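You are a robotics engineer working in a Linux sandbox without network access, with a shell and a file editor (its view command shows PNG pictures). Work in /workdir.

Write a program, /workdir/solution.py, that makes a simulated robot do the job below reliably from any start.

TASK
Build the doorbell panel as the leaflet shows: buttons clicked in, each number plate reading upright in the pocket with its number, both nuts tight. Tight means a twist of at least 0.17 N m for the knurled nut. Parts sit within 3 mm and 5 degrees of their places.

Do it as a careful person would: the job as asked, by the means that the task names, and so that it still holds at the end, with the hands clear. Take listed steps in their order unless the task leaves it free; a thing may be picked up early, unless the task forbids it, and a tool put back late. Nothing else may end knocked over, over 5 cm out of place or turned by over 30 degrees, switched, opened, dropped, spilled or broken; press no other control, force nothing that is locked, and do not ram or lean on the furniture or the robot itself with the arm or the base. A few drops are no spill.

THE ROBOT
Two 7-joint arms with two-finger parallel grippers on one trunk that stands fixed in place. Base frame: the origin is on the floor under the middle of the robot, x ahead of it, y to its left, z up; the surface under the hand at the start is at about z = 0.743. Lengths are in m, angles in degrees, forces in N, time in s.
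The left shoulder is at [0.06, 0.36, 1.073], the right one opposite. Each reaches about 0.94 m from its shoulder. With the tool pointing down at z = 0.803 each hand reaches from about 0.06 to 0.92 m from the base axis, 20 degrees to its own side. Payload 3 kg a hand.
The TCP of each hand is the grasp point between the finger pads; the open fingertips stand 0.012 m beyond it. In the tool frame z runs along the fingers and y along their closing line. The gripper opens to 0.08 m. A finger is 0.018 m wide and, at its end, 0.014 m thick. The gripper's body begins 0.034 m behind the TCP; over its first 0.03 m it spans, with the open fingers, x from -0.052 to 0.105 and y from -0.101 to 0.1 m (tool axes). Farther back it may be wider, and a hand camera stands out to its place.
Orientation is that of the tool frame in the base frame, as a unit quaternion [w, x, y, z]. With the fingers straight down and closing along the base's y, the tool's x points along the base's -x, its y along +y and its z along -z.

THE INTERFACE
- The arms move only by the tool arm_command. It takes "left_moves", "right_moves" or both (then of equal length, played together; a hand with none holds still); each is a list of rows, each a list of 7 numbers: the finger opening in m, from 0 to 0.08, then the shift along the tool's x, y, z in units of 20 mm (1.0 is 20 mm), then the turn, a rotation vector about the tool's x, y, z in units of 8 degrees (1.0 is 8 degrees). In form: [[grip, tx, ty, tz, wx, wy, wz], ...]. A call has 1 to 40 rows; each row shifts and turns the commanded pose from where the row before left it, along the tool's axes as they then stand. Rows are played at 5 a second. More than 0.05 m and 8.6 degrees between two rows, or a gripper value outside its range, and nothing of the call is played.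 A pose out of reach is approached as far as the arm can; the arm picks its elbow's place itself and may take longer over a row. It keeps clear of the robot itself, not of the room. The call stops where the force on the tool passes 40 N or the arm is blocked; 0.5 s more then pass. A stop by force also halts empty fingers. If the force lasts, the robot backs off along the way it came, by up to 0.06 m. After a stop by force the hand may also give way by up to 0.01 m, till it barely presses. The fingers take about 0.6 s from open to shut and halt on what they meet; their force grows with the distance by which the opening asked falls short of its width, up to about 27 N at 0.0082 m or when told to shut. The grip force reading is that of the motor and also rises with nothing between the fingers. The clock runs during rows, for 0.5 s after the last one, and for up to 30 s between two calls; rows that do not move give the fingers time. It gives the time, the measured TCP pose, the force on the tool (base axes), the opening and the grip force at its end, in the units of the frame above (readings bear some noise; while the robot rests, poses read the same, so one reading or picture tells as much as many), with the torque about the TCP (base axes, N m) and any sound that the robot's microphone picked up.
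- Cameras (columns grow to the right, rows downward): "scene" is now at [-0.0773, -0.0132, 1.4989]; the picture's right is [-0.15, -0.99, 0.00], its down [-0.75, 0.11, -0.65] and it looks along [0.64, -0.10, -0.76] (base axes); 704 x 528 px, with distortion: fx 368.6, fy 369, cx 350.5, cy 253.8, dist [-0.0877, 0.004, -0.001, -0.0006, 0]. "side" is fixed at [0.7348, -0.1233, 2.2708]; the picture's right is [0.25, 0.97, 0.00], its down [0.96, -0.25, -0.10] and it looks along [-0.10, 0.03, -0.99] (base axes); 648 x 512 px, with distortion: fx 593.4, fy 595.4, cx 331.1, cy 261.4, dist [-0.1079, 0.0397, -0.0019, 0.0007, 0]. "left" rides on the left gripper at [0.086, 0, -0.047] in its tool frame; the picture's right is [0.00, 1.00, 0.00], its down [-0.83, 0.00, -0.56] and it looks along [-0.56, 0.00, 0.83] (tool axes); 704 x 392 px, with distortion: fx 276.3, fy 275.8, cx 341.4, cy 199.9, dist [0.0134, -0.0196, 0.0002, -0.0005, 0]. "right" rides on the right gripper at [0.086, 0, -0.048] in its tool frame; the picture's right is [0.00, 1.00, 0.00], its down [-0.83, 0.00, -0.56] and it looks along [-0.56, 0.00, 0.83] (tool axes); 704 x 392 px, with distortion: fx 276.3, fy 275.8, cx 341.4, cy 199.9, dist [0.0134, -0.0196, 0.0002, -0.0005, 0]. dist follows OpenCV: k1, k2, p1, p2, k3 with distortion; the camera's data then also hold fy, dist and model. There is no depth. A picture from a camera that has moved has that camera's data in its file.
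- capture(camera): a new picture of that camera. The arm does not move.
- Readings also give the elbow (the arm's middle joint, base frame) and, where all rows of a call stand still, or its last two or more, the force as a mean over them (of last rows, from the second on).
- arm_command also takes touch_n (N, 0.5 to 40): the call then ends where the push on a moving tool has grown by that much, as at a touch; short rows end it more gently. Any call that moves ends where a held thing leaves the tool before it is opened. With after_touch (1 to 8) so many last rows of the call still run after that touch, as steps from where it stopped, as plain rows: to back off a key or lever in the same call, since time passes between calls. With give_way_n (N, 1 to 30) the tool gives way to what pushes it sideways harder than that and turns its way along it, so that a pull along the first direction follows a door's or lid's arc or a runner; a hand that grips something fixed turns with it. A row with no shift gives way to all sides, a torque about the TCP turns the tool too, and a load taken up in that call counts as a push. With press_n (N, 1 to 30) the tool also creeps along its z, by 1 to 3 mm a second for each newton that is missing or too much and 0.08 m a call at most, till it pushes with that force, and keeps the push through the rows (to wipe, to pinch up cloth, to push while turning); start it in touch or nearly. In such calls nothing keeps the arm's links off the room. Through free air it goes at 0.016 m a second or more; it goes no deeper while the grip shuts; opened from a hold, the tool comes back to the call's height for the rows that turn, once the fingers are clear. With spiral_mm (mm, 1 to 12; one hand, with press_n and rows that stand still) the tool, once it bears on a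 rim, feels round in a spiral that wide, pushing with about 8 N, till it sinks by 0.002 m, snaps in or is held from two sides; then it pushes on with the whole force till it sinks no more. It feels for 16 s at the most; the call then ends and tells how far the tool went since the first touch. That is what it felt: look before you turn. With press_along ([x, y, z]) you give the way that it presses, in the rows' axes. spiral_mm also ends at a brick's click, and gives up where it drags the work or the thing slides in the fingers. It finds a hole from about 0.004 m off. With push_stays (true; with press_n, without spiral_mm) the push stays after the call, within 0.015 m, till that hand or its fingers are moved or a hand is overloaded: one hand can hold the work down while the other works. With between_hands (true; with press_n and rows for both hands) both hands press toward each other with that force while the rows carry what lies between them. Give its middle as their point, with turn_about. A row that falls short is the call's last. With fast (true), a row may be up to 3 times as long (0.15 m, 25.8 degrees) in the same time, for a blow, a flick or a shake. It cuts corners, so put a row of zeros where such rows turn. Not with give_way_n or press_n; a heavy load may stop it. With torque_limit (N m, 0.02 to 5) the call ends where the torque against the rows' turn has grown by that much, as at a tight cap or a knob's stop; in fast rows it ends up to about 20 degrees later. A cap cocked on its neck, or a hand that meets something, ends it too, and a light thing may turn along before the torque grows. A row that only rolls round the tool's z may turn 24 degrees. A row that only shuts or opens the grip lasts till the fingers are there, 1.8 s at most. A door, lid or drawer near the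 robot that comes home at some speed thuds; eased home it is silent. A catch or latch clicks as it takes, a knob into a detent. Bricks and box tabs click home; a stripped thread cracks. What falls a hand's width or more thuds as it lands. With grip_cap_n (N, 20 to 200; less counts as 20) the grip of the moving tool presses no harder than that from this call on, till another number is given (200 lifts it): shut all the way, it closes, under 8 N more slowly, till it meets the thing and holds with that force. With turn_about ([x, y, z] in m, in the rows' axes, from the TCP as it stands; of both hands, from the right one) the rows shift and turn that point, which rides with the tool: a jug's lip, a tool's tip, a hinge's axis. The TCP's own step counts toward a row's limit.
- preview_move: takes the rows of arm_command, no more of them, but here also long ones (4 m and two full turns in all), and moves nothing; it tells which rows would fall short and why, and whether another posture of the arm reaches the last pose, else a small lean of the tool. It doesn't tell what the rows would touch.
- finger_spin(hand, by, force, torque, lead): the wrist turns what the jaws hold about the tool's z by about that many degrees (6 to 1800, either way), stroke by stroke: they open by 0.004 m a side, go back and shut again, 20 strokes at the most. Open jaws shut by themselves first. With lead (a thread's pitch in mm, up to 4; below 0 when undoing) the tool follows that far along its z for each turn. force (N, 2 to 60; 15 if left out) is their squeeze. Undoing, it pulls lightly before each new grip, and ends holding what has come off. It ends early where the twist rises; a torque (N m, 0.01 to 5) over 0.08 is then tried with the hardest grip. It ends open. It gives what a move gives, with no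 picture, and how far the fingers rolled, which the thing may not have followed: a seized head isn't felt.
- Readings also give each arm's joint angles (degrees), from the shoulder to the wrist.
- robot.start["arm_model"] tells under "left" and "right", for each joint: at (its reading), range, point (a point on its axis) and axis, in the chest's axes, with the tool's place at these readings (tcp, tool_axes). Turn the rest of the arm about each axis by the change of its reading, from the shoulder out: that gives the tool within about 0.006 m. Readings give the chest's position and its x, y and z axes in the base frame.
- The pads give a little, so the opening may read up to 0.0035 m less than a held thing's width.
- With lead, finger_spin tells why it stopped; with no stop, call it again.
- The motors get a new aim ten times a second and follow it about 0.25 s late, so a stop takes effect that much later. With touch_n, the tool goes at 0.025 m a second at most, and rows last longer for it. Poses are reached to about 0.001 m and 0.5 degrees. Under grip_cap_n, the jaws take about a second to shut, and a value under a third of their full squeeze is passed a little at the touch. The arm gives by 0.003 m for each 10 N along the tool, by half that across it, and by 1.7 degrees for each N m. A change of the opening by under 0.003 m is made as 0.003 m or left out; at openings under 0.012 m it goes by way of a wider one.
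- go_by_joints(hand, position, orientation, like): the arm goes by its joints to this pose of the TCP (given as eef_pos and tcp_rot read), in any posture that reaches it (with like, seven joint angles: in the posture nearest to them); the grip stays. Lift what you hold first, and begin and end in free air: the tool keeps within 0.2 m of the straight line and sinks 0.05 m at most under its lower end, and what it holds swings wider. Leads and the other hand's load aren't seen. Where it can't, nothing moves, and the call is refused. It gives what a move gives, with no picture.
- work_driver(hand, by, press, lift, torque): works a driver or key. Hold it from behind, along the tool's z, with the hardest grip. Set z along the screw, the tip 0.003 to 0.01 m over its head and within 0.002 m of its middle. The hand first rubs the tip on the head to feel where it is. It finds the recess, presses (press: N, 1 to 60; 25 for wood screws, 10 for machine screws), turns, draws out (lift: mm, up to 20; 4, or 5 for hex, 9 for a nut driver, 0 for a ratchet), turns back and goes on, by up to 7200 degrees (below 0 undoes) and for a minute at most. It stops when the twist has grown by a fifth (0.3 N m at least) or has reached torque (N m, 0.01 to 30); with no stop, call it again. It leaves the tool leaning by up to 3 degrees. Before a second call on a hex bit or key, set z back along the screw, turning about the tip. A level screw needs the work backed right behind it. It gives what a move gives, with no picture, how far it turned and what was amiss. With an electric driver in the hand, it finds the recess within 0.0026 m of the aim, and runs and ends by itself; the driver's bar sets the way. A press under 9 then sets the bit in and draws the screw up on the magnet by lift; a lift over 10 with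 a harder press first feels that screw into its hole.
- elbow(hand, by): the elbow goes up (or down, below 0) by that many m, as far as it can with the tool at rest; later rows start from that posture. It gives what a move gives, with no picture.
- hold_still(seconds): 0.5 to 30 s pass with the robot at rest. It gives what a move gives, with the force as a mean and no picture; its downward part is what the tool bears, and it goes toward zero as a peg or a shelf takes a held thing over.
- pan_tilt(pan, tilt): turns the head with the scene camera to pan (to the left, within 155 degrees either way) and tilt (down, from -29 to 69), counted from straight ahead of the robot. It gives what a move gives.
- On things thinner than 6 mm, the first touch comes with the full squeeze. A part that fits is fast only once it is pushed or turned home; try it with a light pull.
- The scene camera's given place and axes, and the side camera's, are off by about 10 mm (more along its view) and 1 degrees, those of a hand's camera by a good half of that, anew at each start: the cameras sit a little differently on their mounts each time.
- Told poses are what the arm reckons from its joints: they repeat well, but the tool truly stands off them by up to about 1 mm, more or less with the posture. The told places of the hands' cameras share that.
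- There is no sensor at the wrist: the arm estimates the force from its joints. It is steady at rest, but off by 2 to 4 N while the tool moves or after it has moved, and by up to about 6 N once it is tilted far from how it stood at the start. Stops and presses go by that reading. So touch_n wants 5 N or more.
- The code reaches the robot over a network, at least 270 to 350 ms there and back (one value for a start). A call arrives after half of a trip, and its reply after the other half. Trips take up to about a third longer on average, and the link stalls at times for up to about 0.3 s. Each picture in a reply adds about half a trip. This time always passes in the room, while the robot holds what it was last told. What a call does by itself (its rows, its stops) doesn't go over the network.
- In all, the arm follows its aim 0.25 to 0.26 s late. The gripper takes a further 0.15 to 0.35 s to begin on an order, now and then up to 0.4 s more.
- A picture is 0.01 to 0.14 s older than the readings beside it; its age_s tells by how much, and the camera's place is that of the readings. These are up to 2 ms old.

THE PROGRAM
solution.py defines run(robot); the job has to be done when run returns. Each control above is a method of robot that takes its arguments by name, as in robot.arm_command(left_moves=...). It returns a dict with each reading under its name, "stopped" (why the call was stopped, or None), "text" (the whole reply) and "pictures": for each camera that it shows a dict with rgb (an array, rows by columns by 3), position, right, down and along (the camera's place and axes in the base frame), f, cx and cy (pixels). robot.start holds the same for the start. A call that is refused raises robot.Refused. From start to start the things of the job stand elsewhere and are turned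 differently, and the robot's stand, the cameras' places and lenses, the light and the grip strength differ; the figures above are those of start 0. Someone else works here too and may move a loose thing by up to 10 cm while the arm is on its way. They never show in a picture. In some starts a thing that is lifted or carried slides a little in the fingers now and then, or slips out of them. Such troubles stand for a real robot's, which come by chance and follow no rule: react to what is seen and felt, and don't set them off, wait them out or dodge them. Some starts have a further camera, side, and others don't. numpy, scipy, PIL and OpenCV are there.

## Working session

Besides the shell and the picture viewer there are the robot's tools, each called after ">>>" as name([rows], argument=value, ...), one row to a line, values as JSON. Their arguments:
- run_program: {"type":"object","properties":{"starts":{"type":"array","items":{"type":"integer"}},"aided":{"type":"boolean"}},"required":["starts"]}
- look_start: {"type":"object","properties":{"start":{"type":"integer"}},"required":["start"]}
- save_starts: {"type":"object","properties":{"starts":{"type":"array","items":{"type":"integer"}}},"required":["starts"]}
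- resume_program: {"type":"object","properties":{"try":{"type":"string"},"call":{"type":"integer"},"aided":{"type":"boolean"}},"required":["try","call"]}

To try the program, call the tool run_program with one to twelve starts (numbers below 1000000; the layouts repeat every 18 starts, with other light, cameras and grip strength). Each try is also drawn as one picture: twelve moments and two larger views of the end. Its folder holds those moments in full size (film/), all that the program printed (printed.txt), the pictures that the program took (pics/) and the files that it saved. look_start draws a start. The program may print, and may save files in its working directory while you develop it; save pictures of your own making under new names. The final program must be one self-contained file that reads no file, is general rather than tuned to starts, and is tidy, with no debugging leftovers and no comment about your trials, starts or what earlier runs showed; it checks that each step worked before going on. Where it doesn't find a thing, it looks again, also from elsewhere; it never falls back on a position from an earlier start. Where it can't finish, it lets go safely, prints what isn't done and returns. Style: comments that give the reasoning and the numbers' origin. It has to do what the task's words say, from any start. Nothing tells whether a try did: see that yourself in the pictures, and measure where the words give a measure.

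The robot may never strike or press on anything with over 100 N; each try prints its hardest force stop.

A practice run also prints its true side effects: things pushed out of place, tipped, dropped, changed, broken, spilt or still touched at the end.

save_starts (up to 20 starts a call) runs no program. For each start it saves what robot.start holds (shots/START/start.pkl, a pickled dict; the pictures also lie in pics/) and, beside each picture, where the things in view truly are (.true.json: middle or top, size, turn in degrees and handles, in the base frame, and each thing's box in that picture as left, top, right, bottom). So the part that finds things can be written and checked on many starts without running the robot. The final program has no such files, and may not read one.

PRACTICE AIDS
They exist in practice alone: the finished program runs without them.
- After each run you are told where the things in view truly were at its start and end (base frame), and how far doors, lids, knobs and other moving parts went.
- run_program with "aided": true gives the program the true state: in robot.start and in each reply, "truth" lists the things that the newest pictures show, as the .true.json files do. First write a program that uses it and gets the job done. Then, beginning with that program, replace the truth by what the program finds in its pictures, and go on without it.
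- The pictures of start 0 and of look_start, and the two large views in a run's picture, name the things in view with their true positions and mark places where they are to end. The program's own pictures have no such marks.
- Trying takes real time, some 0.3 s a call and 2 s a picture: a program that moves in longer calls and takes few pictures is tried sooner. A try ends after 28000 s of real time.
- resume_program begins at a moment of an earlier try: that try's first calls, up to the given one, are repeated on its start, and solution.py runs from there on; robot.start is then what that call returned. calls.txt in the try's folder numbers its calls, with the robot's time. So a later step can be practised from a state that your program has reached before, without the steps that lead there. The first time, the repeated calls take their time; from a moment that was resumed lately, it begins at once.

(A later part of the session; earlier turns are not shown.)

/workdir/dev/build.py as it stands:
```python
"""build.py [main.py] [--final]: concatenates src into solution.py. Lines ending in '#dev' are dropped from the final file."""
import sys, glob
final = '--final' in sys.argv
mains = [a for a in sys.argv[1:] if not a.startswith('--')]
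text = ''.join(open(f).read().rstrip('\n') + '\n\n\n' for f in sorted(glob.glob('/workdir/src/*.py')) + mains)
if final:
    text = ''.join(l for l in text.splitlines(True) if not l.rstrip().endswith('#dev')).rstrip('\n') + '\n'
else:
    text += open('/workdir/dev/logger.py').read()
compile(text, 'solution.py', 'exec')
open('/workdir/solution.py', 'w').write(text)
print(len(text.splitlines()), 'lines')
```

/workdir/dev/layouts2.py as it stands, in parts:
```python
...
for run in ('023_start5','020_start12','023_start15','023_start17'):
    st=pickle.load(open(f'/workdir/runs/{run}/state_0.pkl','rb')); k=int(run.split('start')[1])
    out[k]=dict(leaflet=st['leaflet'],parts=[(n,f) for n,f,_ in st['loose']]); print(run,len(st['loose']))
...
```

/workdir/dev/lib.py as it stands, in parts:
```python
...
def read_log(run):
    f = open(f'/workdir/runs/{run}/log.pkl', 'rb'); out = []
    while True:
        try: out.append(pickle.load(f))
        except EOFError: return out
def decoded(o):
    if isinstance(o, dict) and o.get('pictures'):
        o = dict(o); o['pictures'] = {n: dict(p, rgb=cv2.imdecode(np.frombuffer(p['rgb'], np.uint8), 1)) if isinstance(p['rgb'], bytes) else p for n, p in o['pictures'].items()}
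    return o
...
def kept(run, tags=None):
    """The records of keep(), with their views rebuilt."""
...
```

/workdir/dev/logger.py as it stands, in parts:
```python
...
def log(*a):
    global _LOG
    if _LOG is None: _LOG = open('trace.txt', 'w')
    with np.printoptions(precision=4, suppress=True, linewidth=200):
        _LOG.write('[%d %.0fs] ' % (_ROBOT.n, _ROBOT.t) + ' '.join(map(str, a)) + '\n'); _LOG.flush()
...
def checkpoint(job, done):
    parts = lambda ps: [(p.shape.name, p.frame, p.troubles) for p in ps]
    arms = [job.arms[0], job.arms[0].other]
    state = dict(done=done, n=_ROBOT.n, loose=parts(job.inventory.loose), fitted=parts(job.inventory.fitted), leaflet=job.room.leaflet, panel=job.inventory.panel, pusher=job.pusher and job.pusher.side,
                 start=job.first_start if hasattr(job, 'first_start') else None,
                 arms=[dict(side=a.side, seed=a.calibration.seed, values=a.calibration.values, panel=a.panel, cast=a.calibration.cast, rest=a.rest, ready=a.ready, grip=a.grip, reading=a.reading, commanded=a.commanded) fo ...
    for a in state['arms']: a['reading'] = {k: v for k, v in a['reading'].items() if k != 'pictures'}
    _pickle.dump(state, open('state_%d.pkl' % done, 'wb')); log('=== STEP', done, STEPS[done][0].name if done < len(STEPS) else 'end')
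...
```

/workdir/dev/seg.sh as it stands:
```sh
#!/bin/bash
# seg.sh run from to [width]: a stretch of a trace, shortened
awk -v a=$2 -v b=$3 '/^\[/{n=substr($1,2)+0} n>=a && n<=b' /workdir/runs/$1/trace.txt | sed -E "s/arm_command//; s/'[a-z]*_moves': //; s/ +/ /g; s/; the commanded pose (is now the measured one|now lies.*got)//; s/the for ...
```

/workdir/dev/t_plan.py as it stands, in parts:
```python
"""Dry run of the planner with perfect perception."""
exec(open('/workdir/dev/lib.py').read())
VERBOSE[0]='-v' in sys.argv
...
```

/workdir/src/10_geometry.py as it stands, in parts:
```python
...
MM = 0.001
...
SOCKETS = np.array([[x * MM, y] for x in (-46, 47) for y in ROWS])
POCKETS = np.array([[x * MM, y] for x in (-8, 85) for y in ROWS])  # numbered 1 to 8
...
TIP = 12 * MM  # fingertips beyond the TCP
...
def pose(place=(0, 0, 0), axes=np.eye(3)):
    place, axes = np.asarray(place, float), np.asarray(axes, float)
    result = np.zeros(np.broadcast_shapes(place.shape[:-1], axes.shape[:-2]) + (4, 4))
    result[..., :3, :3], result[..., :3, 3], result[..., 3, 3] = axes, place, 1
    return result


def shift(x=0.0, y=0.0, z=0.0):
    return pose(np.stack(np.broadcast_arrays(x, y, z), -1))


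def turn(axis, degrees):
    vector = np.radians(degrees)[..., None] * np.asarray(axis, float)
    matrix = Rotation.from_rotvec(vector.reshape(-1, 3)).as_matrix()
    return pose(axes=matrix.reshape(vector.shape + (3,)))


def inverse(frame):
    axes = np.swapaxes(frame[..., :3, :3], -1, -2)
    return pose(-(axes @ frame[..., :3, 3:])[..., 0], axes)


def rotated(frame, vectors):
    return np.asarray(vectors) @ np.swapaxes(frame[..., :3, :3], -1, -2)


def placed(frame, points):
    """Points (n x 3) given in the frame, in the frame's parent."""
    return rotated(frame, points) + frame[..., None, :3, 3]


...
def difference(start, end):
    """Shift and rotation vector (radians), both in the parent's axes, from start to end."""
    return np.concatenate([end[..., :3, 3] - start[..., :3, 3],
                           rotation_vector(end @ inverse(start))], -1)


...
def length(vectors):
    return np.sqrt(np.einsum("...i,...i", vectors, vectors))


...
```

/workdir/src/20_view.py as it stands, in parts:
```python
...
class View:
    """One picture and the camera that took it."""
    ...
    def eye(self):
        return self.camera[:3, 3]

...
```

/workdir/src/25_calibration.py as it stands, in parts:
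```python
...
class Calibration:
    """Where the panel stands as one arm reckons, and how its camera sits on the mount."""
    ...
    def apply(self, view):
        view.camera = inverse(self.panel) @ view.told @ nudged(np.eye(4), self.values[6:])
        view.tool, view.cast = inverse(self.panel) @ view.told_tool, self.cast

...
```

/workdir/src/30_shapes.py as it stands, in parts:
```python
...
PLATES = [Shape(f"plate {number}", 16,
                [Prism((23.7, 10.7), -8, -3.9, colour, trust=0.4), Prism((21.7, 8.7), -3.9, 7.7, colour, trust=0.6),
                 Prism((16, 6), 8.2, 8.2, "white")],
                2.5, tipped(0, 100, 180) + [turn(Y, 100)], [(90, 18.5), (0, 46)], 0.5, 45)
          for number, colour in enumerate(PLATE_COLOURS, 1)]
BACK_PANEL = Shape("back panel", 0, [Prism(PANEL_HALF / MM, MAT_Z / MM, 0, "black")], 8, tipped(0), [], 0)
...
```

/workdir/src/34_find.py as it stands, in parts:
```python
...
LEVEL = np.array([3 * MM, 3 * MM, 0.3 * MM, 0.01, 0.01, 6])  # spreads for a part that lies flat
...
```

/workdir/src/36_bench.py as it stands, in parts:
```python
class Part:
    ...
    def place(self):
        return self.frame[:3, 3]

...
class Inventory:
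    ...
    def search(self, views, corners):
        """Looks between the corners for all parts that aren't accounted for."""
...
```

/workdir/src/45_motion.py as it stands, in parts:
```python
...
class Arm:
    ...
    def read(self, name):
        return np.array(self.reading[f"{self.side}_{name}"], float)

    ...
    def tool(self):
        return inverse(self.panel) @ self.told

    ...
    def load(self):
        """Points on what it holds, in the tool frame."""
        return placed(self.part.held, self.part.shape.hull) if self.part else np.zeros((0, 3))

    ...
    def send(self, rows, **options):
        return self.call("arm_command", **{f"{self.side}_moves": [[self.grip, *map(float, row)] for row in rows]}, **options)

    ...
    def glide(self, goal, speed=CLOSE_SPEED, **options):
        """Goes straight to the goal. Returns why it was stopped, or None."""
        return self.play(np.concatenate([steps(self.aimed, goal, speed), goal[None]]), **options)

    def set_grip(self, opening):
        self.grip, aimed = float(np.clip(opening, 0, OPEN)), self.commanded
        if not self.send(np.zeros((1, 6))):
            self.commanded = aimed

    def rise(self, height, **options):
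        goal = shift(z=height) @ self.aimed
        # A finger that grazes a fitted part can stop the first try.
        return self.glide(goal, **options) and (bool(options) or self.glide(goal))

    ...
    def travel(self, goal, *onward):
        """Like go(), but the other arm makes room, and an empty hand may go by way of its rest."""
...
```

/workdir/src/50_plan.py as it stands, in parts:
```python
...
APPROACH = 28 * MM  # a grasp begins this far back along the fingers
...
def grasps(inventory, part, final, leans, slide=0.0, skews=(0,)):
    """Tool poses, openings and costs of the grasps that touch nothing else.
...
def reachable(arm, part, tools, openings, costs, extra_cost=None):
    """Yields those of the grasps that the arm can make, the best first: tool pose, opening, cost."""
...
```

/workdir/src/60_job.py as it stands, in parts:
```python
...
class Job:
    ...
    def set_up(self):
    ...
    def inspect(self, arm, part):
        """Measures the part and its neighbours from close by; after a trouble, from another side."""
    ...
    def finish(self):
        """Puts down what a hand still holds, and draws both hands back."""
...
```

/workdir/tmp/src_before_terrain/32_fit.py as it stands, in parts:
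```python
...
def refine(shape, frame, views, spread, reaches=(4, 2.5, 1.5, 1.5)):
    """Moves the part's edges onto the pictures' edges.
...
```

```bash
cd /workdir && for r in runs/0{15,16,17,18,19,20,21,22,23,24,25,26,28,29}_*; do [ -f $r/trace.txt ] && grep -h "passed its limit" $r/trace.txt | sed -E "s/arm_command//; s/'[a-z]*_moves': //; s/ +/ /g; s/q \[[^]]*\]//; s/the force on the tool passed its limit at//; s/\(the readings.*//; s/F \[[^]]*\]//" | sed "s|^|$(basename $r) |"; done | cut -c1-170; ls runs | cut -c1-3 | uniq -c | tr '\n' ' '
```

```text
016_start4 [26 214s] {2} [0.6083, 0.0673, 0.8113]  gap 0.0101 0.1  | {'stopped in row 2 (left hand)': ' 40 N 
016_start4 [29 218s] {2} [0.6095, 0.0677, 0.8117]  gap 0.0 0.0  | {'stopped in row 2 (left hand)': ' 51 N 
020_start7 [369 665s] {3, 'press_n': 10, 'spiral_mm': 3} [0.5841, -0.0183, 0.7835]  gap 0.0172 31.2  | {'the right tool went since the first touch': '[-0.001, -0.001, -0.
020_start7 [413 746s] {3, 'press_n': 10, 'spiral_mm': 3} [0.651, -0.1147, 0.7835]  gap 0.0207 30.9  | {'the right tool went since the first touch': '[-0.0007, 0.0002, -0.
023_start0 [345 706s] {1} [0.6305, -0.1046, 0.7969]  gap 0.0264 1.1  | {'stopped in row 1 (right hand)': ' 40 N 
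023_start13 [549 1193s] {3, 'press_n': 10, 'spiral_mm': 1.5} [0.4938, -0.5683, 0.7974]  gap 0.0128 27.7  | {'the right tool went since the first touch': '[0.0003, 0.0014,
023_start2 [147 285s] {9, 'touch_n': 30} [0.5741, 0.0958, 0.8007]  gap 0.0092 2.5  | {'heard': 'snap', 'stopped in row 8 (left hand)': ' 40 N 
023_start2 [186 366s] {9, 'touch_n': 36} [0.6554, 0.0086, 0.7993]  gap 0.0099 0.1  | {'heard': 'snap', 'stopped in row 6 (left hand)': ' 44 N 
023_start5 [146 279s] {9, 'touch_n': 36} [0.6793, 0.0894, 0.8136]  gap 0.0092 2.4  | {'heard': 'snap', 'stopped in row 6 (left hand)': ' 47 N 
023_start6 [190 376s] {9, 'touch_n': 36} [0.6646, 0.0594, 0.7967]  gap 0.0 0.2  | {'heard': 'snap', 'stopped in row 6 (right hand)': ' 42 N 
023_start8 [127 240s] {9, 'touch_n': 36} [0.6749, 0.1158, 0.7982]  gap 0.0 0.1  | {'heard': 'snap', 'stopped in row 6 (left hand)': ' 44 N 
025_start30 [129 251s] {5} [0.614, 0.0774, 0.7873]  gap 0.0198 0.0  | {'stopped in row 3 (left hand)': ' 40 N 
025_start30 [478 991s] {8, 'touch_n': 6} [0.5945, 0.0049, 0.811]  gap 0.0 4.6  | {'stopped in row 7 (left hand)': ' 40 N 
026_start11 [230 454s] {8, 'touch_n': 24} [0.5357, -0.0129, 0.8002]  gap 0.0061 4.3  | {'heard': 'snap', 'stopped in row 8 (left hand)': ' 40 N 
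026_start3 [672 1530s] {1} [0.5313, -0.0577, 0.7661]  gap 0.0459 30.9  | {'stopped in row 1 (left hand)': ' 46 N 
026_start67 [127 269s] {8, 'touch_n': 24} [0.5837, -0.5533, 0.8003]  gap 0.0 0.1  | {'heard': 'snap', 'stopped in row 7 (right hand)': ' 40 N 
026_start67 [666 1495s] {1} [0.5549, -0.4929, 0.7953]  gap 0.0173 30.8  | {'stopped in row 1 (right hand)': ' 49 N 
028_start46 [574 1235s] {5} [0.6707, -0.0108, 0.8049]  gap 0.0176 0.1  | {'stopped in row 2 (left hand)': ' 40 N 
029_start200 [434 912s] {1} [0.4651, -0.427, 0.748]  gap 0.0455 34.2  | {'stopped in row 1 (right hand)': ' 65 N 
029_start201 [266 566s] {5, 'touch_n': 8} [0.8734, 0.2797, 0.7548]  gap 0.0306 0.0  | {'stopped in row 5 (left hand)': ' 40 N 
029_start201 [357 785s] {9, 'touch_n': 32} [0.7116, -0.1571, 0.7946]  gap 0.0 31.5  | {'heard': 'snap', 'stopped in row 4 (right hand)': ' 46 N 
029_start202 [474 977s] {1} [0.573, 0.0299, 0.7895]  gap 0.0221 0.0  | {'stopped in row 1 (right hand)': ' 40 N 
029_start203 [399 794s] {1} [0.6775, -0.21, 0.7769]  gap 0.0174 26.1  | {'stopped in row 1 (right hand)': ' 75 N 
029_start204 [447 937s] {1} [0.6672, 0.0201, 0.7827]  gap 0.0221 0.1  | {'stopped in row 1 (right hand)': ' 40 N 
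029_start205 [327 637s] {1} [0.5869, -0.0186, 0.797]  gap 0.0221 0.0  | {'stopped in row 1 (right hand)': ' 40 N 
029_start208 [354 710s] go_by_joints {'hand': 'left'} [0.5982, -0.0314, 0.7985]  gap 0.0099 0.1  | {'stopped (left hand)': ' 40 N 
029_start208 [503 1021s] {5} [0.6248, -0.0757, 0.7975]  gap 0.0221 0.2  | {'stopped in row 2 (right hand)': ' 40 N 
029_start210 [157 310s] {8, 'touch_n': 24} [0.5797, 0.0777, 0.8075]  gap 0.0101 0.0  | {'heard': 'snap', 'stopped in row 7 (left hand)': ' 40 N 
      1 002       1 003       3 008       3 009       1 010      12 011       2 012       1 013       1 014       1 015       1 016       1 017       1 018       1 019       4 020       1 021       1 022      12 023       1 024      12 025       4 026       6 027       6 028      12 029 
```

```bash
cd /workdir && for r in runs/0{22,23,24,25,28,29}_*; do [ -f $r/trace.txt ] && echo "$(basename $r) $(grep -h 'PLAN face' $r/trace.txt | head -1 | awk '{print $6}') $(grep -h 'inspect face' $r/trace.txt | head -1 | sed -E 's/.*plate [0-9] //; s/ \[\(.*//') | $(grep -h 'inserted face' $r/trace.txt | sed -E 's/.*short //' | tr '\n' ' ')"; done | sed -E 's/ +/ /g; s/([0-9]\.[0-9][0-9])[0-9]+/\1/g'
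```

```text
022_start4 | 
023_start0 left [-311.7 -119.2 -17.2] tilt 0 q 0.97 | 0.5 [0.14 0.72] 
023_start10 left [-306.3 -106.8 -17.6] tilt 0 q 0.95 | 0.6 [0.56 0.73] 
023_start13 right [-307.8 -102.5 -17.4] tilt 0 q 0.96 | 10.6 [-0.03 0.69] 10.6 [0.59 0.45] 
023_start14 left [-305.8 -107.2 -17.2] tilt 0 q 0.96 | 14.5 [-0.94 0.22] 14.0 [-0.76 0.90] 
023_start15 | 
023_start16 left [-307.3 -103.6 -16.8] tilt 0 q 0.96 | 9.2 [0.27 0.43] 0.5 [0.06 0.44] 
023_start17 left [-306.5 -107.3 -17.9] tilt 0 q 0.97 | 0.5 [0.16 0.36] 
023_start2 left [-307. -104.4 -17.5] tilt 0 q 0.95 | 0.6 [ 0.30 -0.10] 
023_start3 left [-306. -107.4 -17.7] tilt 0 q 0.95 | 0.9 [-0.32 0.03] 
023_start5 left [-307.1 -104.7 -17.6] tilt 0 q 0.96 | 10.8 [0.81 0.47] 0.8 [-0.22 0.19] 
023_start6 left [-307. -104.9 -17.6] tilt 0 q 0.96 | 10.7 [0.38 0.38] 10.8 [0.67 0.16] 
023_start8 left [-306.6 -106.6 -17. ] tilt 0 q 0.97 | 9.4 [0.22 0.07] 6.4 [0.92 0.66] 
025_start1 left [-306.5 -106. -17.7] tilt 0 q 0.96 | 6.7 [-0.03 1.36] 0.3 [ 0.22 -0.06] 
025_start11 | 
025_start15 left [-306.7 -105.4 -17.5] tilt 0 q 0.95 | 0.8 [0.19 0.63] 
025_start22 | 
025_start24 left [-307.6 -103.7 -17.3] tilt 0 q 0.96 | 0.6 [0.15 0.77] 
025_start25 left [-307.1 -104.3 -17.5] tilt 0 q 0.95 | 0.8 [0.85 0.89] 
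025_start30 left [-307.9 -103.5 -17.4] tilt 0 q 0.95 | 0.5 [0.53 0.20] 
025_start32 left [-307.3 -104.7 -17.5] tilt 0 q 0.96 | 10.0 [-0.06 0.38] 0.7 [ 0.68 -0.11] 
025_start34 | 
025_start40 left [-306.9 -104.8 -17.5] tilt 0 q 0.96 | 0.4 [0.24 0.34] 
025_start67 | 
025_start9 left [-307.6 -103.7 -17.7] tilt 0 q 0.96 | 9.6 [0.52 0.41] 0.9 [-0.56 0.54] 
028_start21 right [-307.4 -104.8 -17.7] tilt 0 q 0.95 | 0.4 [0.50 0.58] 
028_start26 left [-306.9 -105.1 -17.5] tilt 0 q 0.95 | 0.8 [-0.03 -0.43] 
028_start35 left [-307. -105.3 -17.4] tilt 0 q 0.96 | 0.6 [0.30 0.47] 
028_start41 left [-306.8 -105.1 -17.5] tilt 0 q 0.96 | 0.9 [-0.44 -0.07] 
028_start46 left [-307. -105.1 -17.3] tilt 0 q 0.96 | 0.8 [0.07 0.95] 
028_start85 right [-307.1 -104.5 -17.3] tilt 0 q 0.96 | 0.5 [-0.22 -0.24] 
029_start200 left [-306.8 -105.4 -17. ] tilt 0 q 0.95 | 0.4 [0.54 0.66] 
029_start201 right [-307.3 -105.2 -17.3] tilt 0 q 0.93 | 8.2 [-0.15 0.39 ] 0.8 [0.55 0.37] 
029_start202 left [-307.1 -105. -17.9] tilt 0 q 0.95 | 0.9 [ 0.41 -0.35] 
029_start203 left [-306.8 -105.2 -17.2] tilt 0 q 0.95 | 10.0 [0.48 0.62] 1.1 [0.71 0.90] 
029_start204 left [-306.8 -104.9 -17.6] tilt 0 q 0.95 | 14.4 [1.03 0.52] 10.7 [0.87 0.94] 
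029_start205 left [-306.6 -104.6 -17.6] tilt 0 q 0.94 | 10.8 [-0.32 0.19] 10.8 [0.16 0.42] 0.9 [0.33 0.73] 
029_start206 left [-307.1 -105.4 -17.4] tilt 0 q 0.97 | 9.5 [0.52 0.94] 7.1 [-0.69 -0.93 ] 
029_start207 left [-306.9 -104.9 -17.2] tilt 0 q 0.97 | 10.7 [ 0.99 -0.53] 11.1 [ 1.88 -0.63] 0.4 [0.57 0.57] 
029_start208 left [-307.1 -104.8 -17.2] tilt 0 q 0.96 | 10.8 [0.54 0.03] 10.8 [0.76 0.11] 
029_start209 | 
029_start210 left [-307. -105. -17.4] tilt 0 q 0.96 | 10.4 [0.96 0.41] 9.3 [0.36 0.49] 
029_start211 left [-306.7 -104.8 -17.6] tilt 0 q 0.96 | 0.7 [-0.73 0.16] 
```

```bash
cd /workdir && bash dev/seg.sh 026_start3 666 673 200; bash dev/seg.sh 026_start67 660 667 200; bash dev/seg.sh 029_start201 255 266 260; sed -n 1,200p src/10_geometry.py | sed -n '/^MM/,$p' | tail -45
cat > tmp/a.py <<'EOF'
exec(open('/workdir/dev/lib.py').read())
import re
rows=[]
for run in sorted(glob.glob('/workdir/runs/02[589]_*')):
    S=pickle.load(open(run+'/state_0.pkl','rb')); P={a['side']:a['panel'] for a in S['arms']}
    side=None
    for l in open(run+'/trace.txt'):
        m=re.search(r"'(left|right)_moves'.*?\} \[([^\]]*)\]",l)
        if m: side=m[1]; pos=np.array(eval(m[2]))
        m=re.search(r"inserted (\w+).* short (\S+) \[(.*)\]",l)
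        if m and float(m[2])<2:
            e=rotated(P[side],np.r_[np.array(m[3].split(),float),0])[:2]; out=pos[:2]-[0.06,0.36 if side=='left' else -0.36]; r=length(out); out/=r
            rows.append((side=='left',['speaker','button','plate','face','nut'].index(m[1]),r,e@out,e@[-out[1],out[0]]))
R=np.array(rows)
for s in (0,1):
    for k in range(5):
        q=R[(R[:,0]==s)&(R[:,1]==k)]
        if len(q): print(s,k,len(q),q[:,2:].mean(0),q[:,3:].std(0))
for a in np.arange(.3,.85,.08):
    q=R[(R[:,2]>a)&(R[:,2]<a+.08)]
    if len(q): print('r %.2f'%a,len(q),q[:,3:].mean(0),q[:,3:].std(0))
EOF
python3 tmp/a.py
```

```text
[667 1520s] {10} [0.5803, -0.0554, 0.8427] F [0.4, 1.2, -0.6] gap 0.08 0.1  | 
[668 1520s] inspect plate 1 2 [ -28.7 -169.4 -21.9] tilt 0 q 0.88 [(1.33, 0), (1.35, 0), (0.96, 180), (1.29, 1)]
[668 1520s] legibility 0.7120276336036546
[668 1520s] PLAN plate 1 left ('stage', 0, 0, np.float64(0.06))
[669 1526s] {12} [0.5319, -0.0587, 0.7936] F [0.4, 0.5, 0.6] gap 0.0601 0.0  | 
[670 1526s] last look edge 0.90 colour 0.85
[671 1529s] {5, 'touch_n': 8} [0.5313, -0.0576, 0.7657] F [1.0, 0.1, -0.8] gap 0.0601 0.0  | 
[671 1529s] at grasp [-0.5725 -0.0504 0.1442] 8
[672 1530s] {1} [0.5313, -0.0577, 0.7661] F [1.7, 0.2, 1.2] gap 0.0459 30.9  | {'stopped in row 1': 'the force on the tool passed its limit at 46 N (the readings are from after the stop)'}
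[673 1532s] {4} [0.5311, -0.0582, 0.7861] F [1.0, 1.1, 0.1] gap 0.0431 31.3  | 
[673 1532s] set down [ 0.02 -0.145 -0.0133] heading -40 tilt 0
[661 1483s] {8} [0.5896, -0.452, 0.8576] F [-0.3, -0.1, -1.5] gap 0.0796 0.1  | 
[662 1483s] inspect plate 6 2 [-70.9 -12.1 8.1] tilt 0 q 0.89 [(1.36, 0), (1.35, 0), (1.11, 12), (1.3, 1)]
[662 1483s] legibility -0.626672522307659
[662 1483s] PLAN plate 6 right ('stage', 12, 39, np.float64(0.0325))
[663 1491s] {12} [0.5695, -0.5012, 0.8152] F [-2.2, 0.4, 0.4] gap 0.032 0.0  | 
[664 1491s] last look edge 0.94 colour 0.74
[665 1494s] {5, 'touch_n': 8} [0.5555, -0.4923, 0.7952] F [0.5, -0.5, 1.1] gap 0.032 0.0  | 
[665 1494s] at grasp [-0.0111 0.5163 1.1183] 8
[666 1495s] {1} [0.5549, -0.4929, 0.7953] F [-2.0, 0.2, 0.7] gap 0.0173 30.8  | {'stopped in row 1': 'the force on the tool passed its limit at 49 N (the readings are from after the stop)'}
[667 1496s] {4} [0.5549, -0.4927, 0.8153] F [-1.8, 1.0, 0.1] gap 0.0173 31.3  | 
[667 1496s] set down [-0.105 -0.145 -0.0093] heading 100 tilt 0
[255 534s] {14} [0.7561, 0.2718, 0.8642] F [-1.0, 1.5, 1.0] gap 0.0801 0.1  | 
[256 536s] go_by_joints {'left'} [0.7564, 0.2707, 0.8637] F [0.1, -1.0, 1.3] gap 0.0801 0.1  | 
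[257 538s] {5} [0.8617, 0.322, 0.8566] F [-0.6, 1.4, 0.1] gap 0.0801 0.1  | 
[258 538s] inspect button 2 [-408.3 133.8 -29.6] tilt 0 q 0.63 [(0.99, 1), (0.97, 2), (1.02, 0), (0.98, 1)]
[259 544s] {18} [0.8592, 0.2597, 0.8277] F [0.4, 2.1, 1.3] gap 0.0801 0.0  | 
[260 544s] inspect button 3 [-408.1 133.7 -29.5] tilt 0 q 0.65 [(0.94, 3), (1.06, 0), (0.95, 2), (0.74, 180), (0.63, 60), (0.99, 2)]
[261 550s] {25} [0.8619, 0.3044, 0.8271] F [0.6, 1.9, 2.0] gap 0.0801 0.0  | 
[262 550s] inspect button 4 [-408.3 133.5 -29.3] tilt 0 q 0.65 [(0.98, 1), (1.01, 2), (1.05, 0), (0.74, 180), (0.69, 151), (1.0, 2)]
[262 550s] PLAN button left ('stage', -174, 20, np.float64(0.03))
[263 562s] {40} [0.8664, 0.2811, 0.8282] F [-0.4, 1.1, 1.6] gap 0.0306 0.1  | 
[264 564s] {5} [0.8672, 0.2812, 0.7744] F [0.0, 1.5, 2.0] gap 0.0306 0.0  | 
[265 564s] last look edge 0.70 colour 0.64
[266 566s] {5, 'touch_n': 8} [0.8734, 0.2797, 0.7548] F [-2.9, 1.3, 2.4] gap 0.0306 0.0  | {'stopped in row 5': 'the force on the tool passed its limit at 40 N (the readings are from after the stop)'}
def apart(a, b):
    """Distance and angle between two poses."""
    step = difference(a, b)
    return length(step[..., :3]), np.degrees(length(step[..., 3:]))


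def angle_between(a, b):
    return np.degrees(np.arccos(np.clip(np.sum(unit(a) * unit(b), -1), -1, 1)))


def wrapped(degrees):
    return (degrees + 180) % 360 - 180


# Fingers straight down, closing along the panel's x, the camera on the reader's side.
DOWN = pose(axes=np.array([-Y, -X, -Z]).T)


def aim(place, yaw=0.0, pitch=0.0, roll=0.0):
    """A tool pose. Pitch turns about the closing line and raises the camera."""
    return pose(place) @ turn(Z, yaw) @ DOWN @ turn(Y, pitch) @ turn(X, roll)


def grid(*values):
    """Every combination of the values, as one flat array for each."""
    return [v.ravel() for v in np.meshgrid(*values, indexing="ij")]


def inside(points, corners, margin=0.0):
    x, y = points[..., 0], points[..., 1]
    return ((x >= corners[0][0] - margin) & (x <= corners[1][0] + margin)
            & (y >= corners[0][1] - margin) & (y <= corners[1][1] + margin))


def box_distance(points, low, high):
    """Signed distance from a box that is aligned with the axes."""
    excess = np.maximum(np.asarray(low) - points, points - np.asarray(high))
    deepest = np.maximum(np.maximum(excess[..., 0], excess[..., 1]), excess[..., 2])
    return length(np.maximum(excess, 0)) + np.minimum(deepest, 0)


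def box_corners(low, high):
    return np.array(list(itertools.product(*zip(low, high))))

Traceback (most recent call last):
  File "/workdir/tmp/a.py", line 5, in <module>
    S=pickle.load(open(run+'/state_0.pkl','rb')); P={a['side']:a['panel'] for a in S['arms']}
                  ~~~~^^^^^^^^^^^^^^^^^^^^^^^^^
FileNotFoundError: [Errno 2] No such file or directory: '/workdir/runs/025_start34/state_0.pkl'
```

```bash
cd /workdir && sed -i "s|    S=pickle.load(open(run+'/state_0.pkl'|    if not os.path.exists(run+'/state_0.pkl'): continue\n    S=pickle.load(open(run+'/state_0.pkl'|" tmp/a.py && python3 tmp/a.py; sed -n 1,62p src/10_geometry.py; bash dev/seg.sh 029_start201 268 345 170 | grep -E "PLAN|TROUBLE|inspect|at grasp|set down"
```

```text
0 0 21 [ 0.746  0.138 -0.057] [0.385 0.264]
0 1 27 [ 0.63   0.399 -0.022] [0.303 0.276]
0 2 167 [ 0.667  0.272 -0.136] [0.336 0.326]
0 3 2 [ 0.577 -0.038 -0.188] [0.127 0.473]
0 4 31 [ 0.673  0.071 -0.053] [0.343 0.399]
1 0 7 [0.677 0.046 0.062] [0.432 0.368]
1 1 193 [0.667 0.472 0.017] [0.313 0.263]
1 2 35 [0.686 0.256 0.22 ] [0.27  0.259]
1 3 19 [0.68  0.456 0.011] [0.47  0.369]
1 4 11 [ 0.622  0.073 -0.107] [0.154 0.309]
r 0.38 6 [ 0.184 -0.029] [0.495 0.183]
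r 0.46 22 [0.3   0.001] [0.328 0.229]
r 0.54 86 [ 0.233 -0.019] [0.326 0.328]
r 0.62 209 [ 0.357 -0.031] [0.348 0.309]
r 0.70 161 [ 0.369 -0.041] [0.36  0.334]
r 0.78 29 [ 0.315 -0.043] [0.393 0.326]
"""Builds the doorbell panel in the leaflet's order: speaker, eight buttons, number
plates 1-4 and 5-8, face plate, two knurled nuts.

Everything is planned in the frame of the back panel as it lies at first: the origin
is the middle of its top, x runs to the right as its digits read, y away from the
reader, z up. The panel also serves as the target on which each hand camera is
calibrated. Parts are found by fitting their edges to the hand cameras' pictures. A part
that can't go straight to its place (tipped over, or out of the placing arm's reach) is
first set down on the mat, as often as it takes to right it.

Lengths are in m, angles in degrees, forces in N, unless a name or comment says otherwise.
"""
import functools
import itertools
import re

import cv2
import numpy as np
from scipy.optimize import least_squares
from scipy.spatial.transform import Rotation

MM = 0.001
X, Y, Z = np.eye(3)

# ---- The kit and the bench, measured by triangulation in calibrated hand pictures. ----
PANEL_HALF = np.array([140, 80]) * MM
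ROWS = np.array([54, 18, -18, -54]) * MM
SOCKETS = np.array([[x * MM, y] for x in (-46, 47) for y in ROWS])
POCKETS = np.array([[x * MM, y] for x in (-8, 85) for y in ROWS])  # numbered 1 to 8
SPEAKER_WELL = np.array([-88, 36]) * MM
POCKET_HALF, SOCKET_RADIUS, WELL_RADIUS = np.array([25, 12]) * MM, 9 * MM, 24 * MM
STUDS = np.array([[-118, -40], [126, 0]]) * MM
STUD_TOP = 20 * MM
FLOOR = -6 * MM  # of sockets, pockets and the well
MAT_Z, BENCH_Z = -30 * MM, -39 * MM
MAT = np.array([[-0.450, -0.215], [0.410, 0.125]])  # lower and upper corner
TAPE = np.array([[-0.320, 0.125], [0.180, 0.165]])
BENCH = np.array([[-0.610, -0.245], [0.770, 0.515]])
# Centroid of each printed digit from the middle of its pocket.
DIGIT_OFFSETS = np.array([[-0.27, -0.62], [-0.04, -0.20], [0.38, -0.06], [0.33, -0.21],
                          [-0.18, 0.18], [-0.45, -0.13], [-0.11, 1.62], [-0.22, 0.04]]) * MM
DIGITS = np.c_[POCKETS + DIGIT_OFFSETS, np.full(8, -5.5 * MM)]
# The bench's height is told as about 0.743 m; this only seeds the search for the panel.
PANEL_HEIGHT_GUESS = 0.743 - BENCH_Z

# ---- The gripper, from the robot's description. ----
TIP = 12 * MM  # fingertips beyond the TCP
FINGER_HALF_WIDTH, FINGER_THICKNESS = 9 * MM, 14 * MM
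OPEN = 80 * MM
EMPTY_GAP = 8 * MM  # well under the thinnest handle, the face plate's bar


class Trouble(Exception):
    """A step didn't work out; the caller looks again and retries."""


class NoWay(Trouble):
    """No clear way to a pose was found; nothing has moved."""


# ======================================================================================
# Poses: 4 x 4 matrices, singly or stacked
[272 586s] inspect button 2 [-408.5 133.6 -29.7] tilt 0 q 0.65 [(1.01, 2), (1.06, 0), (1.03, 2), (1.03, 1)]
[274 592s] inspect button 3 [-408.4 133.5 -29.4] tilt 0 q 0.65 [(1.01, 4), (0.98, 3), (1.06, 0), (0.73, 180), (0.62, 56), (1.01, 4)]
[278 602s] inspect button 4 [-408.5 133.5 -29.3] tilt 0 q 0.69 [(1.13, 0), (1.02, 1), (1.06, 2), (0.77, 179), (0.82, 180), (1.05, 2)]
[278 602s] PLAN button left ('stage', 174, 20, np.float64(0.03))
[284 623s] at grasp [0.539 0.2405 1.8144] 8
[286 626s] set down [ 0.02 -0.17 -0.0105] heading 20 tilt 0
[287 630s] TROUBLE the button slipped out of the fingers
[300 662s] inspect button 2 [-261.3 23.5 -22. ] tilt 90 q 0.80 [(1.28, 90), (1.25, 90), (0.95, 180), (1.18, 94)]
[302 666s] inspect button 3 [-261.1 23.5 -22. ] tilt 90 q 0.79 [(1.26, 90), (1.26, 90), (1.27, 90), (1.27, 90), (1.01, 180), (1.21, 91)]
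[304 671s] inspect button 4 [-261. 23.5 -22. ] tilt 90 q 0.79 [(1.28, 90), (1.28, 90), (1.23, 90), (1.23, 90), (0.98, 180), (1.19, 93)]
[304 671s] PLAN button left ('stage', 72, 39, np.float64(0.03))
[307 679s] at grasp [0.1105 0.1663 0.2548] 8
[309 682s] set down [ 0.02 -0.17 -0.013] heading 0 tilt 24
[318 705s] inspect button 2 [ 20.7 -167.5 -20.7] tilt 0 q 0.80 [(1.27, 0), (1.08, 180), (0.6, 90), (1.22, 1)]
[318 705s] PLAN button left ('direct', -31, 12, np.float64(0.03))
[321 712s] at grasp [ 0.1569 -0.0984 0.0678] 8
[325 720s] TROUBLE the button slipped out of the fingers
[337 743s] inspect button 2 [46.9 18.4 5.5] tilt 2 q 0.76 [(1.06, 2), (1.04, 0), (1.02, 180), (1.05, 1)]
[339 748s] inspect button 3 [47.1 18.4 5.4] tilt 1 q 0.73 [(1.02, 1), (1.0, 0), (1.02, 1), (1.01, 0), (0.98, 180), (1.05, 2)]
[341 754s] inspect button 4 [47.1 18.2 5.8] tilt 1 q 0.77 [(1.08, 1), (1.08, 1), (1.03, 180), (1.02, 0), (1.02, 0), (1.09, 1)]
[341 754s] PLAN button right ('direct', 29, 0, np.float64(0.03))
[344 761s] at grasp [0.4147 0.7337 0.3945] 8
```

```bash
cd /workdir && cat src/25_calibration.py && cat > tmp/a.py <<'EOF'
exec(open('/workdir/dev/lib.py').read())
for s in range(200,212):
    run=f'029_start{s}'
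    S=pickle.load(open(f'/workdir/runs/{run}/state_0.pkl','rb'))
    L=read_log(run)[:S['n']+1]; st=last=L[0][2]; out=''
    got={'left':[],'right':[]}
    for n,k,o in L:
        if n=='capture' and k['camera'] in got and len(got[k['camera']])<2:
            sd=k['camera']; v=View(decoded(o)['pictures'][sd]); v.gap=.08
            t0 = pose(st[sd + '_eef_pos'], Rotation.from_quat(np.roll(st[sd + '_tcp_rot'], -1)).as_matrix())
            v.told_tool = v.told @ inverse(inverse(t0) @ View(st['pictures'][sd]).told); got[sd].append(v)
    for a in S['arms']:
        c=Calibration(a['seed']); c.values,c.panel,c.cast=a['values'],a['panel'],a['cast']
        for v in got[a['side']]: c.apply(v)
        f=refine(BACK_PANEL,np.eye(4),got[a['side']],LEVEL,(8,4,2.5,1.5)); out+=' %s %s'%(a['side'],(difference(np.eye(4),f)*[1000,1000,1000,57,57,57])[[0,1,5]].round(2))
    print(s,out)
    if s==200: print([o['truth'][:1] for n,k,o in L if n=='capture' and o.get('truth')][0])
EOF
python3 tmp/a.py
```

```text
class Sighting:
    """The marks of the panel that one hand picture shows."""

    def __init__(self, view, panel):
        self.view = view
        self.numbers, self.digits = find_digits(view, panel)
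        self.rim, self.rim_pixels, self.rim_normals = find_outline(view, panel)

    def misses(self):
        """In pixels, for the camera as the view now has it."""
        digits = self.view.project(DIGITS[self.numbers]) - self.digits
        rim = np.sum((self.view.project(self.rim) - self.rim_pixels) * self.rim_normals, 1)
        return np.r_[digits.ravel(), 0.5 * rim]


class Calibration:
    """Where the panel stands as one arm reckons, and how its camera sits on the mount."""

    # What each value may be off by: the panel's place and turn (it lies level), and the
    # camera's place and turn (after the robot's description).
    SPREAD = np.r_[[0.05] * 3, np.radians([0.05, 0.05, 10]), [5 * MM, 5 * MM, 10 * MM], np.radians([0.7] * 3)]
    PIXEL_NOISE = 0.4

    def __init__(self, panel):
        self.seed = self.panel = panel
        self.values = np.zeros(len(self.SPREAD))
        self.sightings = []
        self.cast = np.zeros(2)

    def apply(self, view):
        view.camera = inverse(self.panel) @ view.told @ nudged(np.eye(4), self.values[6:])
        view.tool, view.cast = inverse(self.panel) @ view.told_tool, self.cast

    def misses(self, scaled):
        self.values = scaled * self.SPREAD
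        self.panel = nudged(self.seed, self.values[:6])
        for sighting in self.sightings:
            self.apply(sighting.view)
        return np.concatenate([scaled] + [each.misses() / self.PIXEL_NOISE for each in self.sightings])

    def solve(self):
        start = self.values / self.SPREAD
        self.misses(start + least_squares(lambda step: self.misses(start + step), 0 * start, loss="soft_l1").x)

    def add(self, view):
        """Takes in one more picture; tells whether it shows the panel."""
        reach, yaws = (0.2, [0]) if self.sightings else (0.25, np.arange(-9, 9.1, 1.5))
        panel = match_panel(view, np.eye(4), reach, yaws, 2 * MM)[1]
        earlier = self.sightings
        # The second pass finds the marks anew, from where the first one expects them.
        for guess in (panel, np.eye(4)):
            sighting = Sighting(view, guess)
            self.sightings = earlier + [sighting]
            self.solve()
        if len(sighting.numbers) >= 4 and np.median(np.abs(sighting.misses())) < 1:
            self.cast = colour_cast([each.view for each in self.sightings])
            return True
        self.sightings = earlier
        self.solve()
        return False


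200  left [-0.15  0.03  0.03] right [-0.25 -0.04 -0.02]
[{'name': 'round speaker', 'centre': [0.435, -0.186, 0.747], 'size': [0.046, 0.046, 0.016], 'yaw': -7.0, 'tilt': 0, 'foot_top_z': [0.739, 0.755]}]
201  right [-0.17  0.08 -0.03] left [0.06 0.07 0.01]
202  left [ 0.02  0.09 -0.  ] right [-0.14 -0.09 -0.  ]
203  left [ 0.05  0.07 -0.01] right [0.06 0.19 0.06]
204  left [-0.06  0.16 -0.01] right [-0.03 -0.07 -0.  ]
205  right [ 0.01 -0.05 -0.03] left [ 0.03 -0.08 -0.04]
206  left [ 0.01 -0.05 -0.02] right [ 0.1   0.04 -0.01]
207  left [ 0.02  0.09 -0.04] right [0.04 0.05 0.01]
208  right [ 0.15 -0.14 -0.03] left [-0.04 -0.    0.01]
209  right [ 0.08 -0.06 -0.03] left [ 0.11 -0.1  -0.03]
210  left [-0.15 -0.03 -0.03] right [-0.01 -0.04 -0.02]
211  left [ 0.02 -0.14 -0.01] right [ 0.02 -0.08 -0.03]
```

```bash
cd /workdir && cat > tmp/a.py <<'EOF'
exec(open('/workdir/dev/lib.py').read())
for s in range(200,212):
    run=f'029_start{s}'
    if not os.path.exists(f'/workdir/runs/{run}/state_17.pkl'): continue
    S=pickle.load(open(f'/workdir/runs/{run}/state_17.pkl','rb')); P=[a['panel'] for a in S['arms'] if a['side']=='left'][0]
    L=[e for e in read_log(run) if not isinstance(e[2],str)]
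    r=[r for r in kept(run,['hover']) if r['name']=='face plate'][0]; v=r['views'][0]
    def offs(truth,name,places):
        p=placed(inverse(P),np.array([t['centre'] for t in truth if t['name']==name]+[[0,0,0]]))[:,:2]
        d=p[:,None]-places; i=length(d).argmin(1); d=d[np.arange(len(p)),i]; ok=length(d)<.004
        return i[ok],d[ok]*1000
    first={}
    for n,k,o in L[:r['n']]:
        if n=='capture':
            for i,d in zip(*offs(o['truth'],'bell button',SOCKETS)): first.setdefault(i,d)
    i,d=offs(v.truth,'bell button',SOCKETS); j,e=offs(v.truth,'number plate',POCKETS)
    end=[o for n,k,o in L if n=='capture'][-1]['truth']; i2,d2=offs(end,'bell button',SOCKETS)
    fp=offs(v.truth,'face plate',np.zeros((1,2)))[1]
    print(s,'first b1',first.get(0),'buttons at hover',d.mean(0).round(1),'end',d2.mean(0).round(1),'| plates mean',(e.mean(0)-d.mean(0)).round(1),'min',(e.min(0)-d.mean(0)).round(1),'max',(e.max(0)-d.mean(0)).round(1),'face',fp.round(1))
EOF
python3 tmp/a.py
```

```text
200 first b1 None buttons at hover [0.5 0.5] end [ 1.1 -0.6] | plates mean [-0.2  0.2] min [-0.7 -0.6] max [0.7 0.9] face [[ 0.5 -1.4]]
201 first b1 None buttons at hover [-1.   0.3] end [-0.7 -0.8] | plates mean [0.1 0.2] min [-0.8 -0.6] max [0.8 1.2] face [[-1.2 -0.5]]
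202 first b1 [-0.127 -0.166] buttons at hover [ 0.  -0.1] end [ 0.8 -0.8] | plates mean [-0.2  0.5] min [-0.8 -0.3] max [0.1 0.9] face [[-0.   0.3]]
203 first b1 [-0.522  0.531] buttons at hover [-0.1  0.8] end [0.1 0.1] | plates mean [-0.  -0.1] min [-0.5 -0.7] max [0.7 0.9] face [[ 0.7 -1. ]]
204 first b1 [0.809 0.312] buttons at hover [0.9 1.7] end [1.3 0.5] | plates mean [0.  0.1] min [-0.7 -0.5] max [0.6 0.6] face [[0.6 1.3]]
205 first b1 None buttons at hover [0.6 1.8] end [1. 1.] | plates mean [ 0.3 -0.1] min [-0.3 -1.1] max [1.  0.2] face [[0.5 1.3]]
206 first b1 [-0.156 -0.272] buttons at hover [-0.1  0.8] end [ 0.9 -0.6] | plates mean [0.1 0.2] min [-0.7 -0.4] max [0.9 0.6] face [[ 1.3 -0.8]]
207 first b1 [-0.016  0.926] buttons at hover [0.3 1.3] end [ 1.8 -0.3] | plates mean [-0.1  0.1] min [-0.9 -0.5] max [0.7 0.5] face [[-0.4  1.7]]
208 first b1 None buttons at hover [0.7 0.6] end [1.3 0.1] | plates mean [-0.2  0.1] min [-0.8 -0.6] max [0.5 1.1] face [[ 1.4 -1.2]]
210 first b1 [ 0.702 -0.262] buttons at hover [0.8 0.6] end [ 1.1 -0. ] | plates mean [-0.3  0.8] min [-1.  -0.1] max [0.1 1.2] face [[1.3 0.1]]
211 first b1 None buttons at hover [-0.1  0.5] end [-0.1  0.5] | plates mean [-0.2  0.4] min [-0.7 -0.3] max [0.2 0.8] face [[0.5 2. ]]
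```

```bash
cd /workdir && cat > dev/x_close.py <<'EOF'
def run(robot):
    """Experiment: force spikes on closing, against depth."""
    job = Job(robot); job.set_up(); checkpoint(job, 0)
    arm = [a for a in job.arms if a.side == 'right'][0]
    parts = [p for p in job.inventory.loose if p.shape in PLATES and p.tilt < 1 and p.place[0] < 0.37]
    for part in parts[:4]:
        try:
            job.inspect(arm, part)
        except Trouble as t:
            continue
        for width in (18.5, 46):
            tools, openings, costs = grasps(job.inventory, part, False, [0])
            ok = (np.abs(openings - (width + 14) * MM) < MM) & (tools[:, 2, 3] < tools[:, 2, 3].min() + 0.5 * MM)
            got = next(reachable(arm, part, tools[ok], openings[ok], costs[ok]), None)
            if got is None: continue
            grasp, opening, _ = got; arm.grip = opening
            arm.travel(grasp @ shift(z=-APPROACH), grasp); sign = 1
            for depth in (0.5, 2, 3, 3.5, 4, 4.5, 5.5):
                for k in range(4):
                    sign = -sign
                    arm.glide(grasp @ shift(0, sign * 0.7 * MM, (depth - 3.5) * MM) @ turn(Z, sign * 1.0), touch_n=10); z = arm.tool[2, 3]
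                    arm.set_grip(0); a = arm.reading['stopped']; f = arm.read('force')[2]; g = arm.read('finger_gap')
                    arm.set_grip(opening); b = arm.reading['stopped']
                    log('X', width, depth, '%.1f' % ((part.place[2] - z + TIP) * 1000), g, f, re.findall(r'\d+ N', a or ''), re.findall(r'\d+ N', b or ''))
            arm.rise(0.03)
    job.finish()
EOF
python3 dev/build.py dev/x_close.py
```

```text
2321 lines
```

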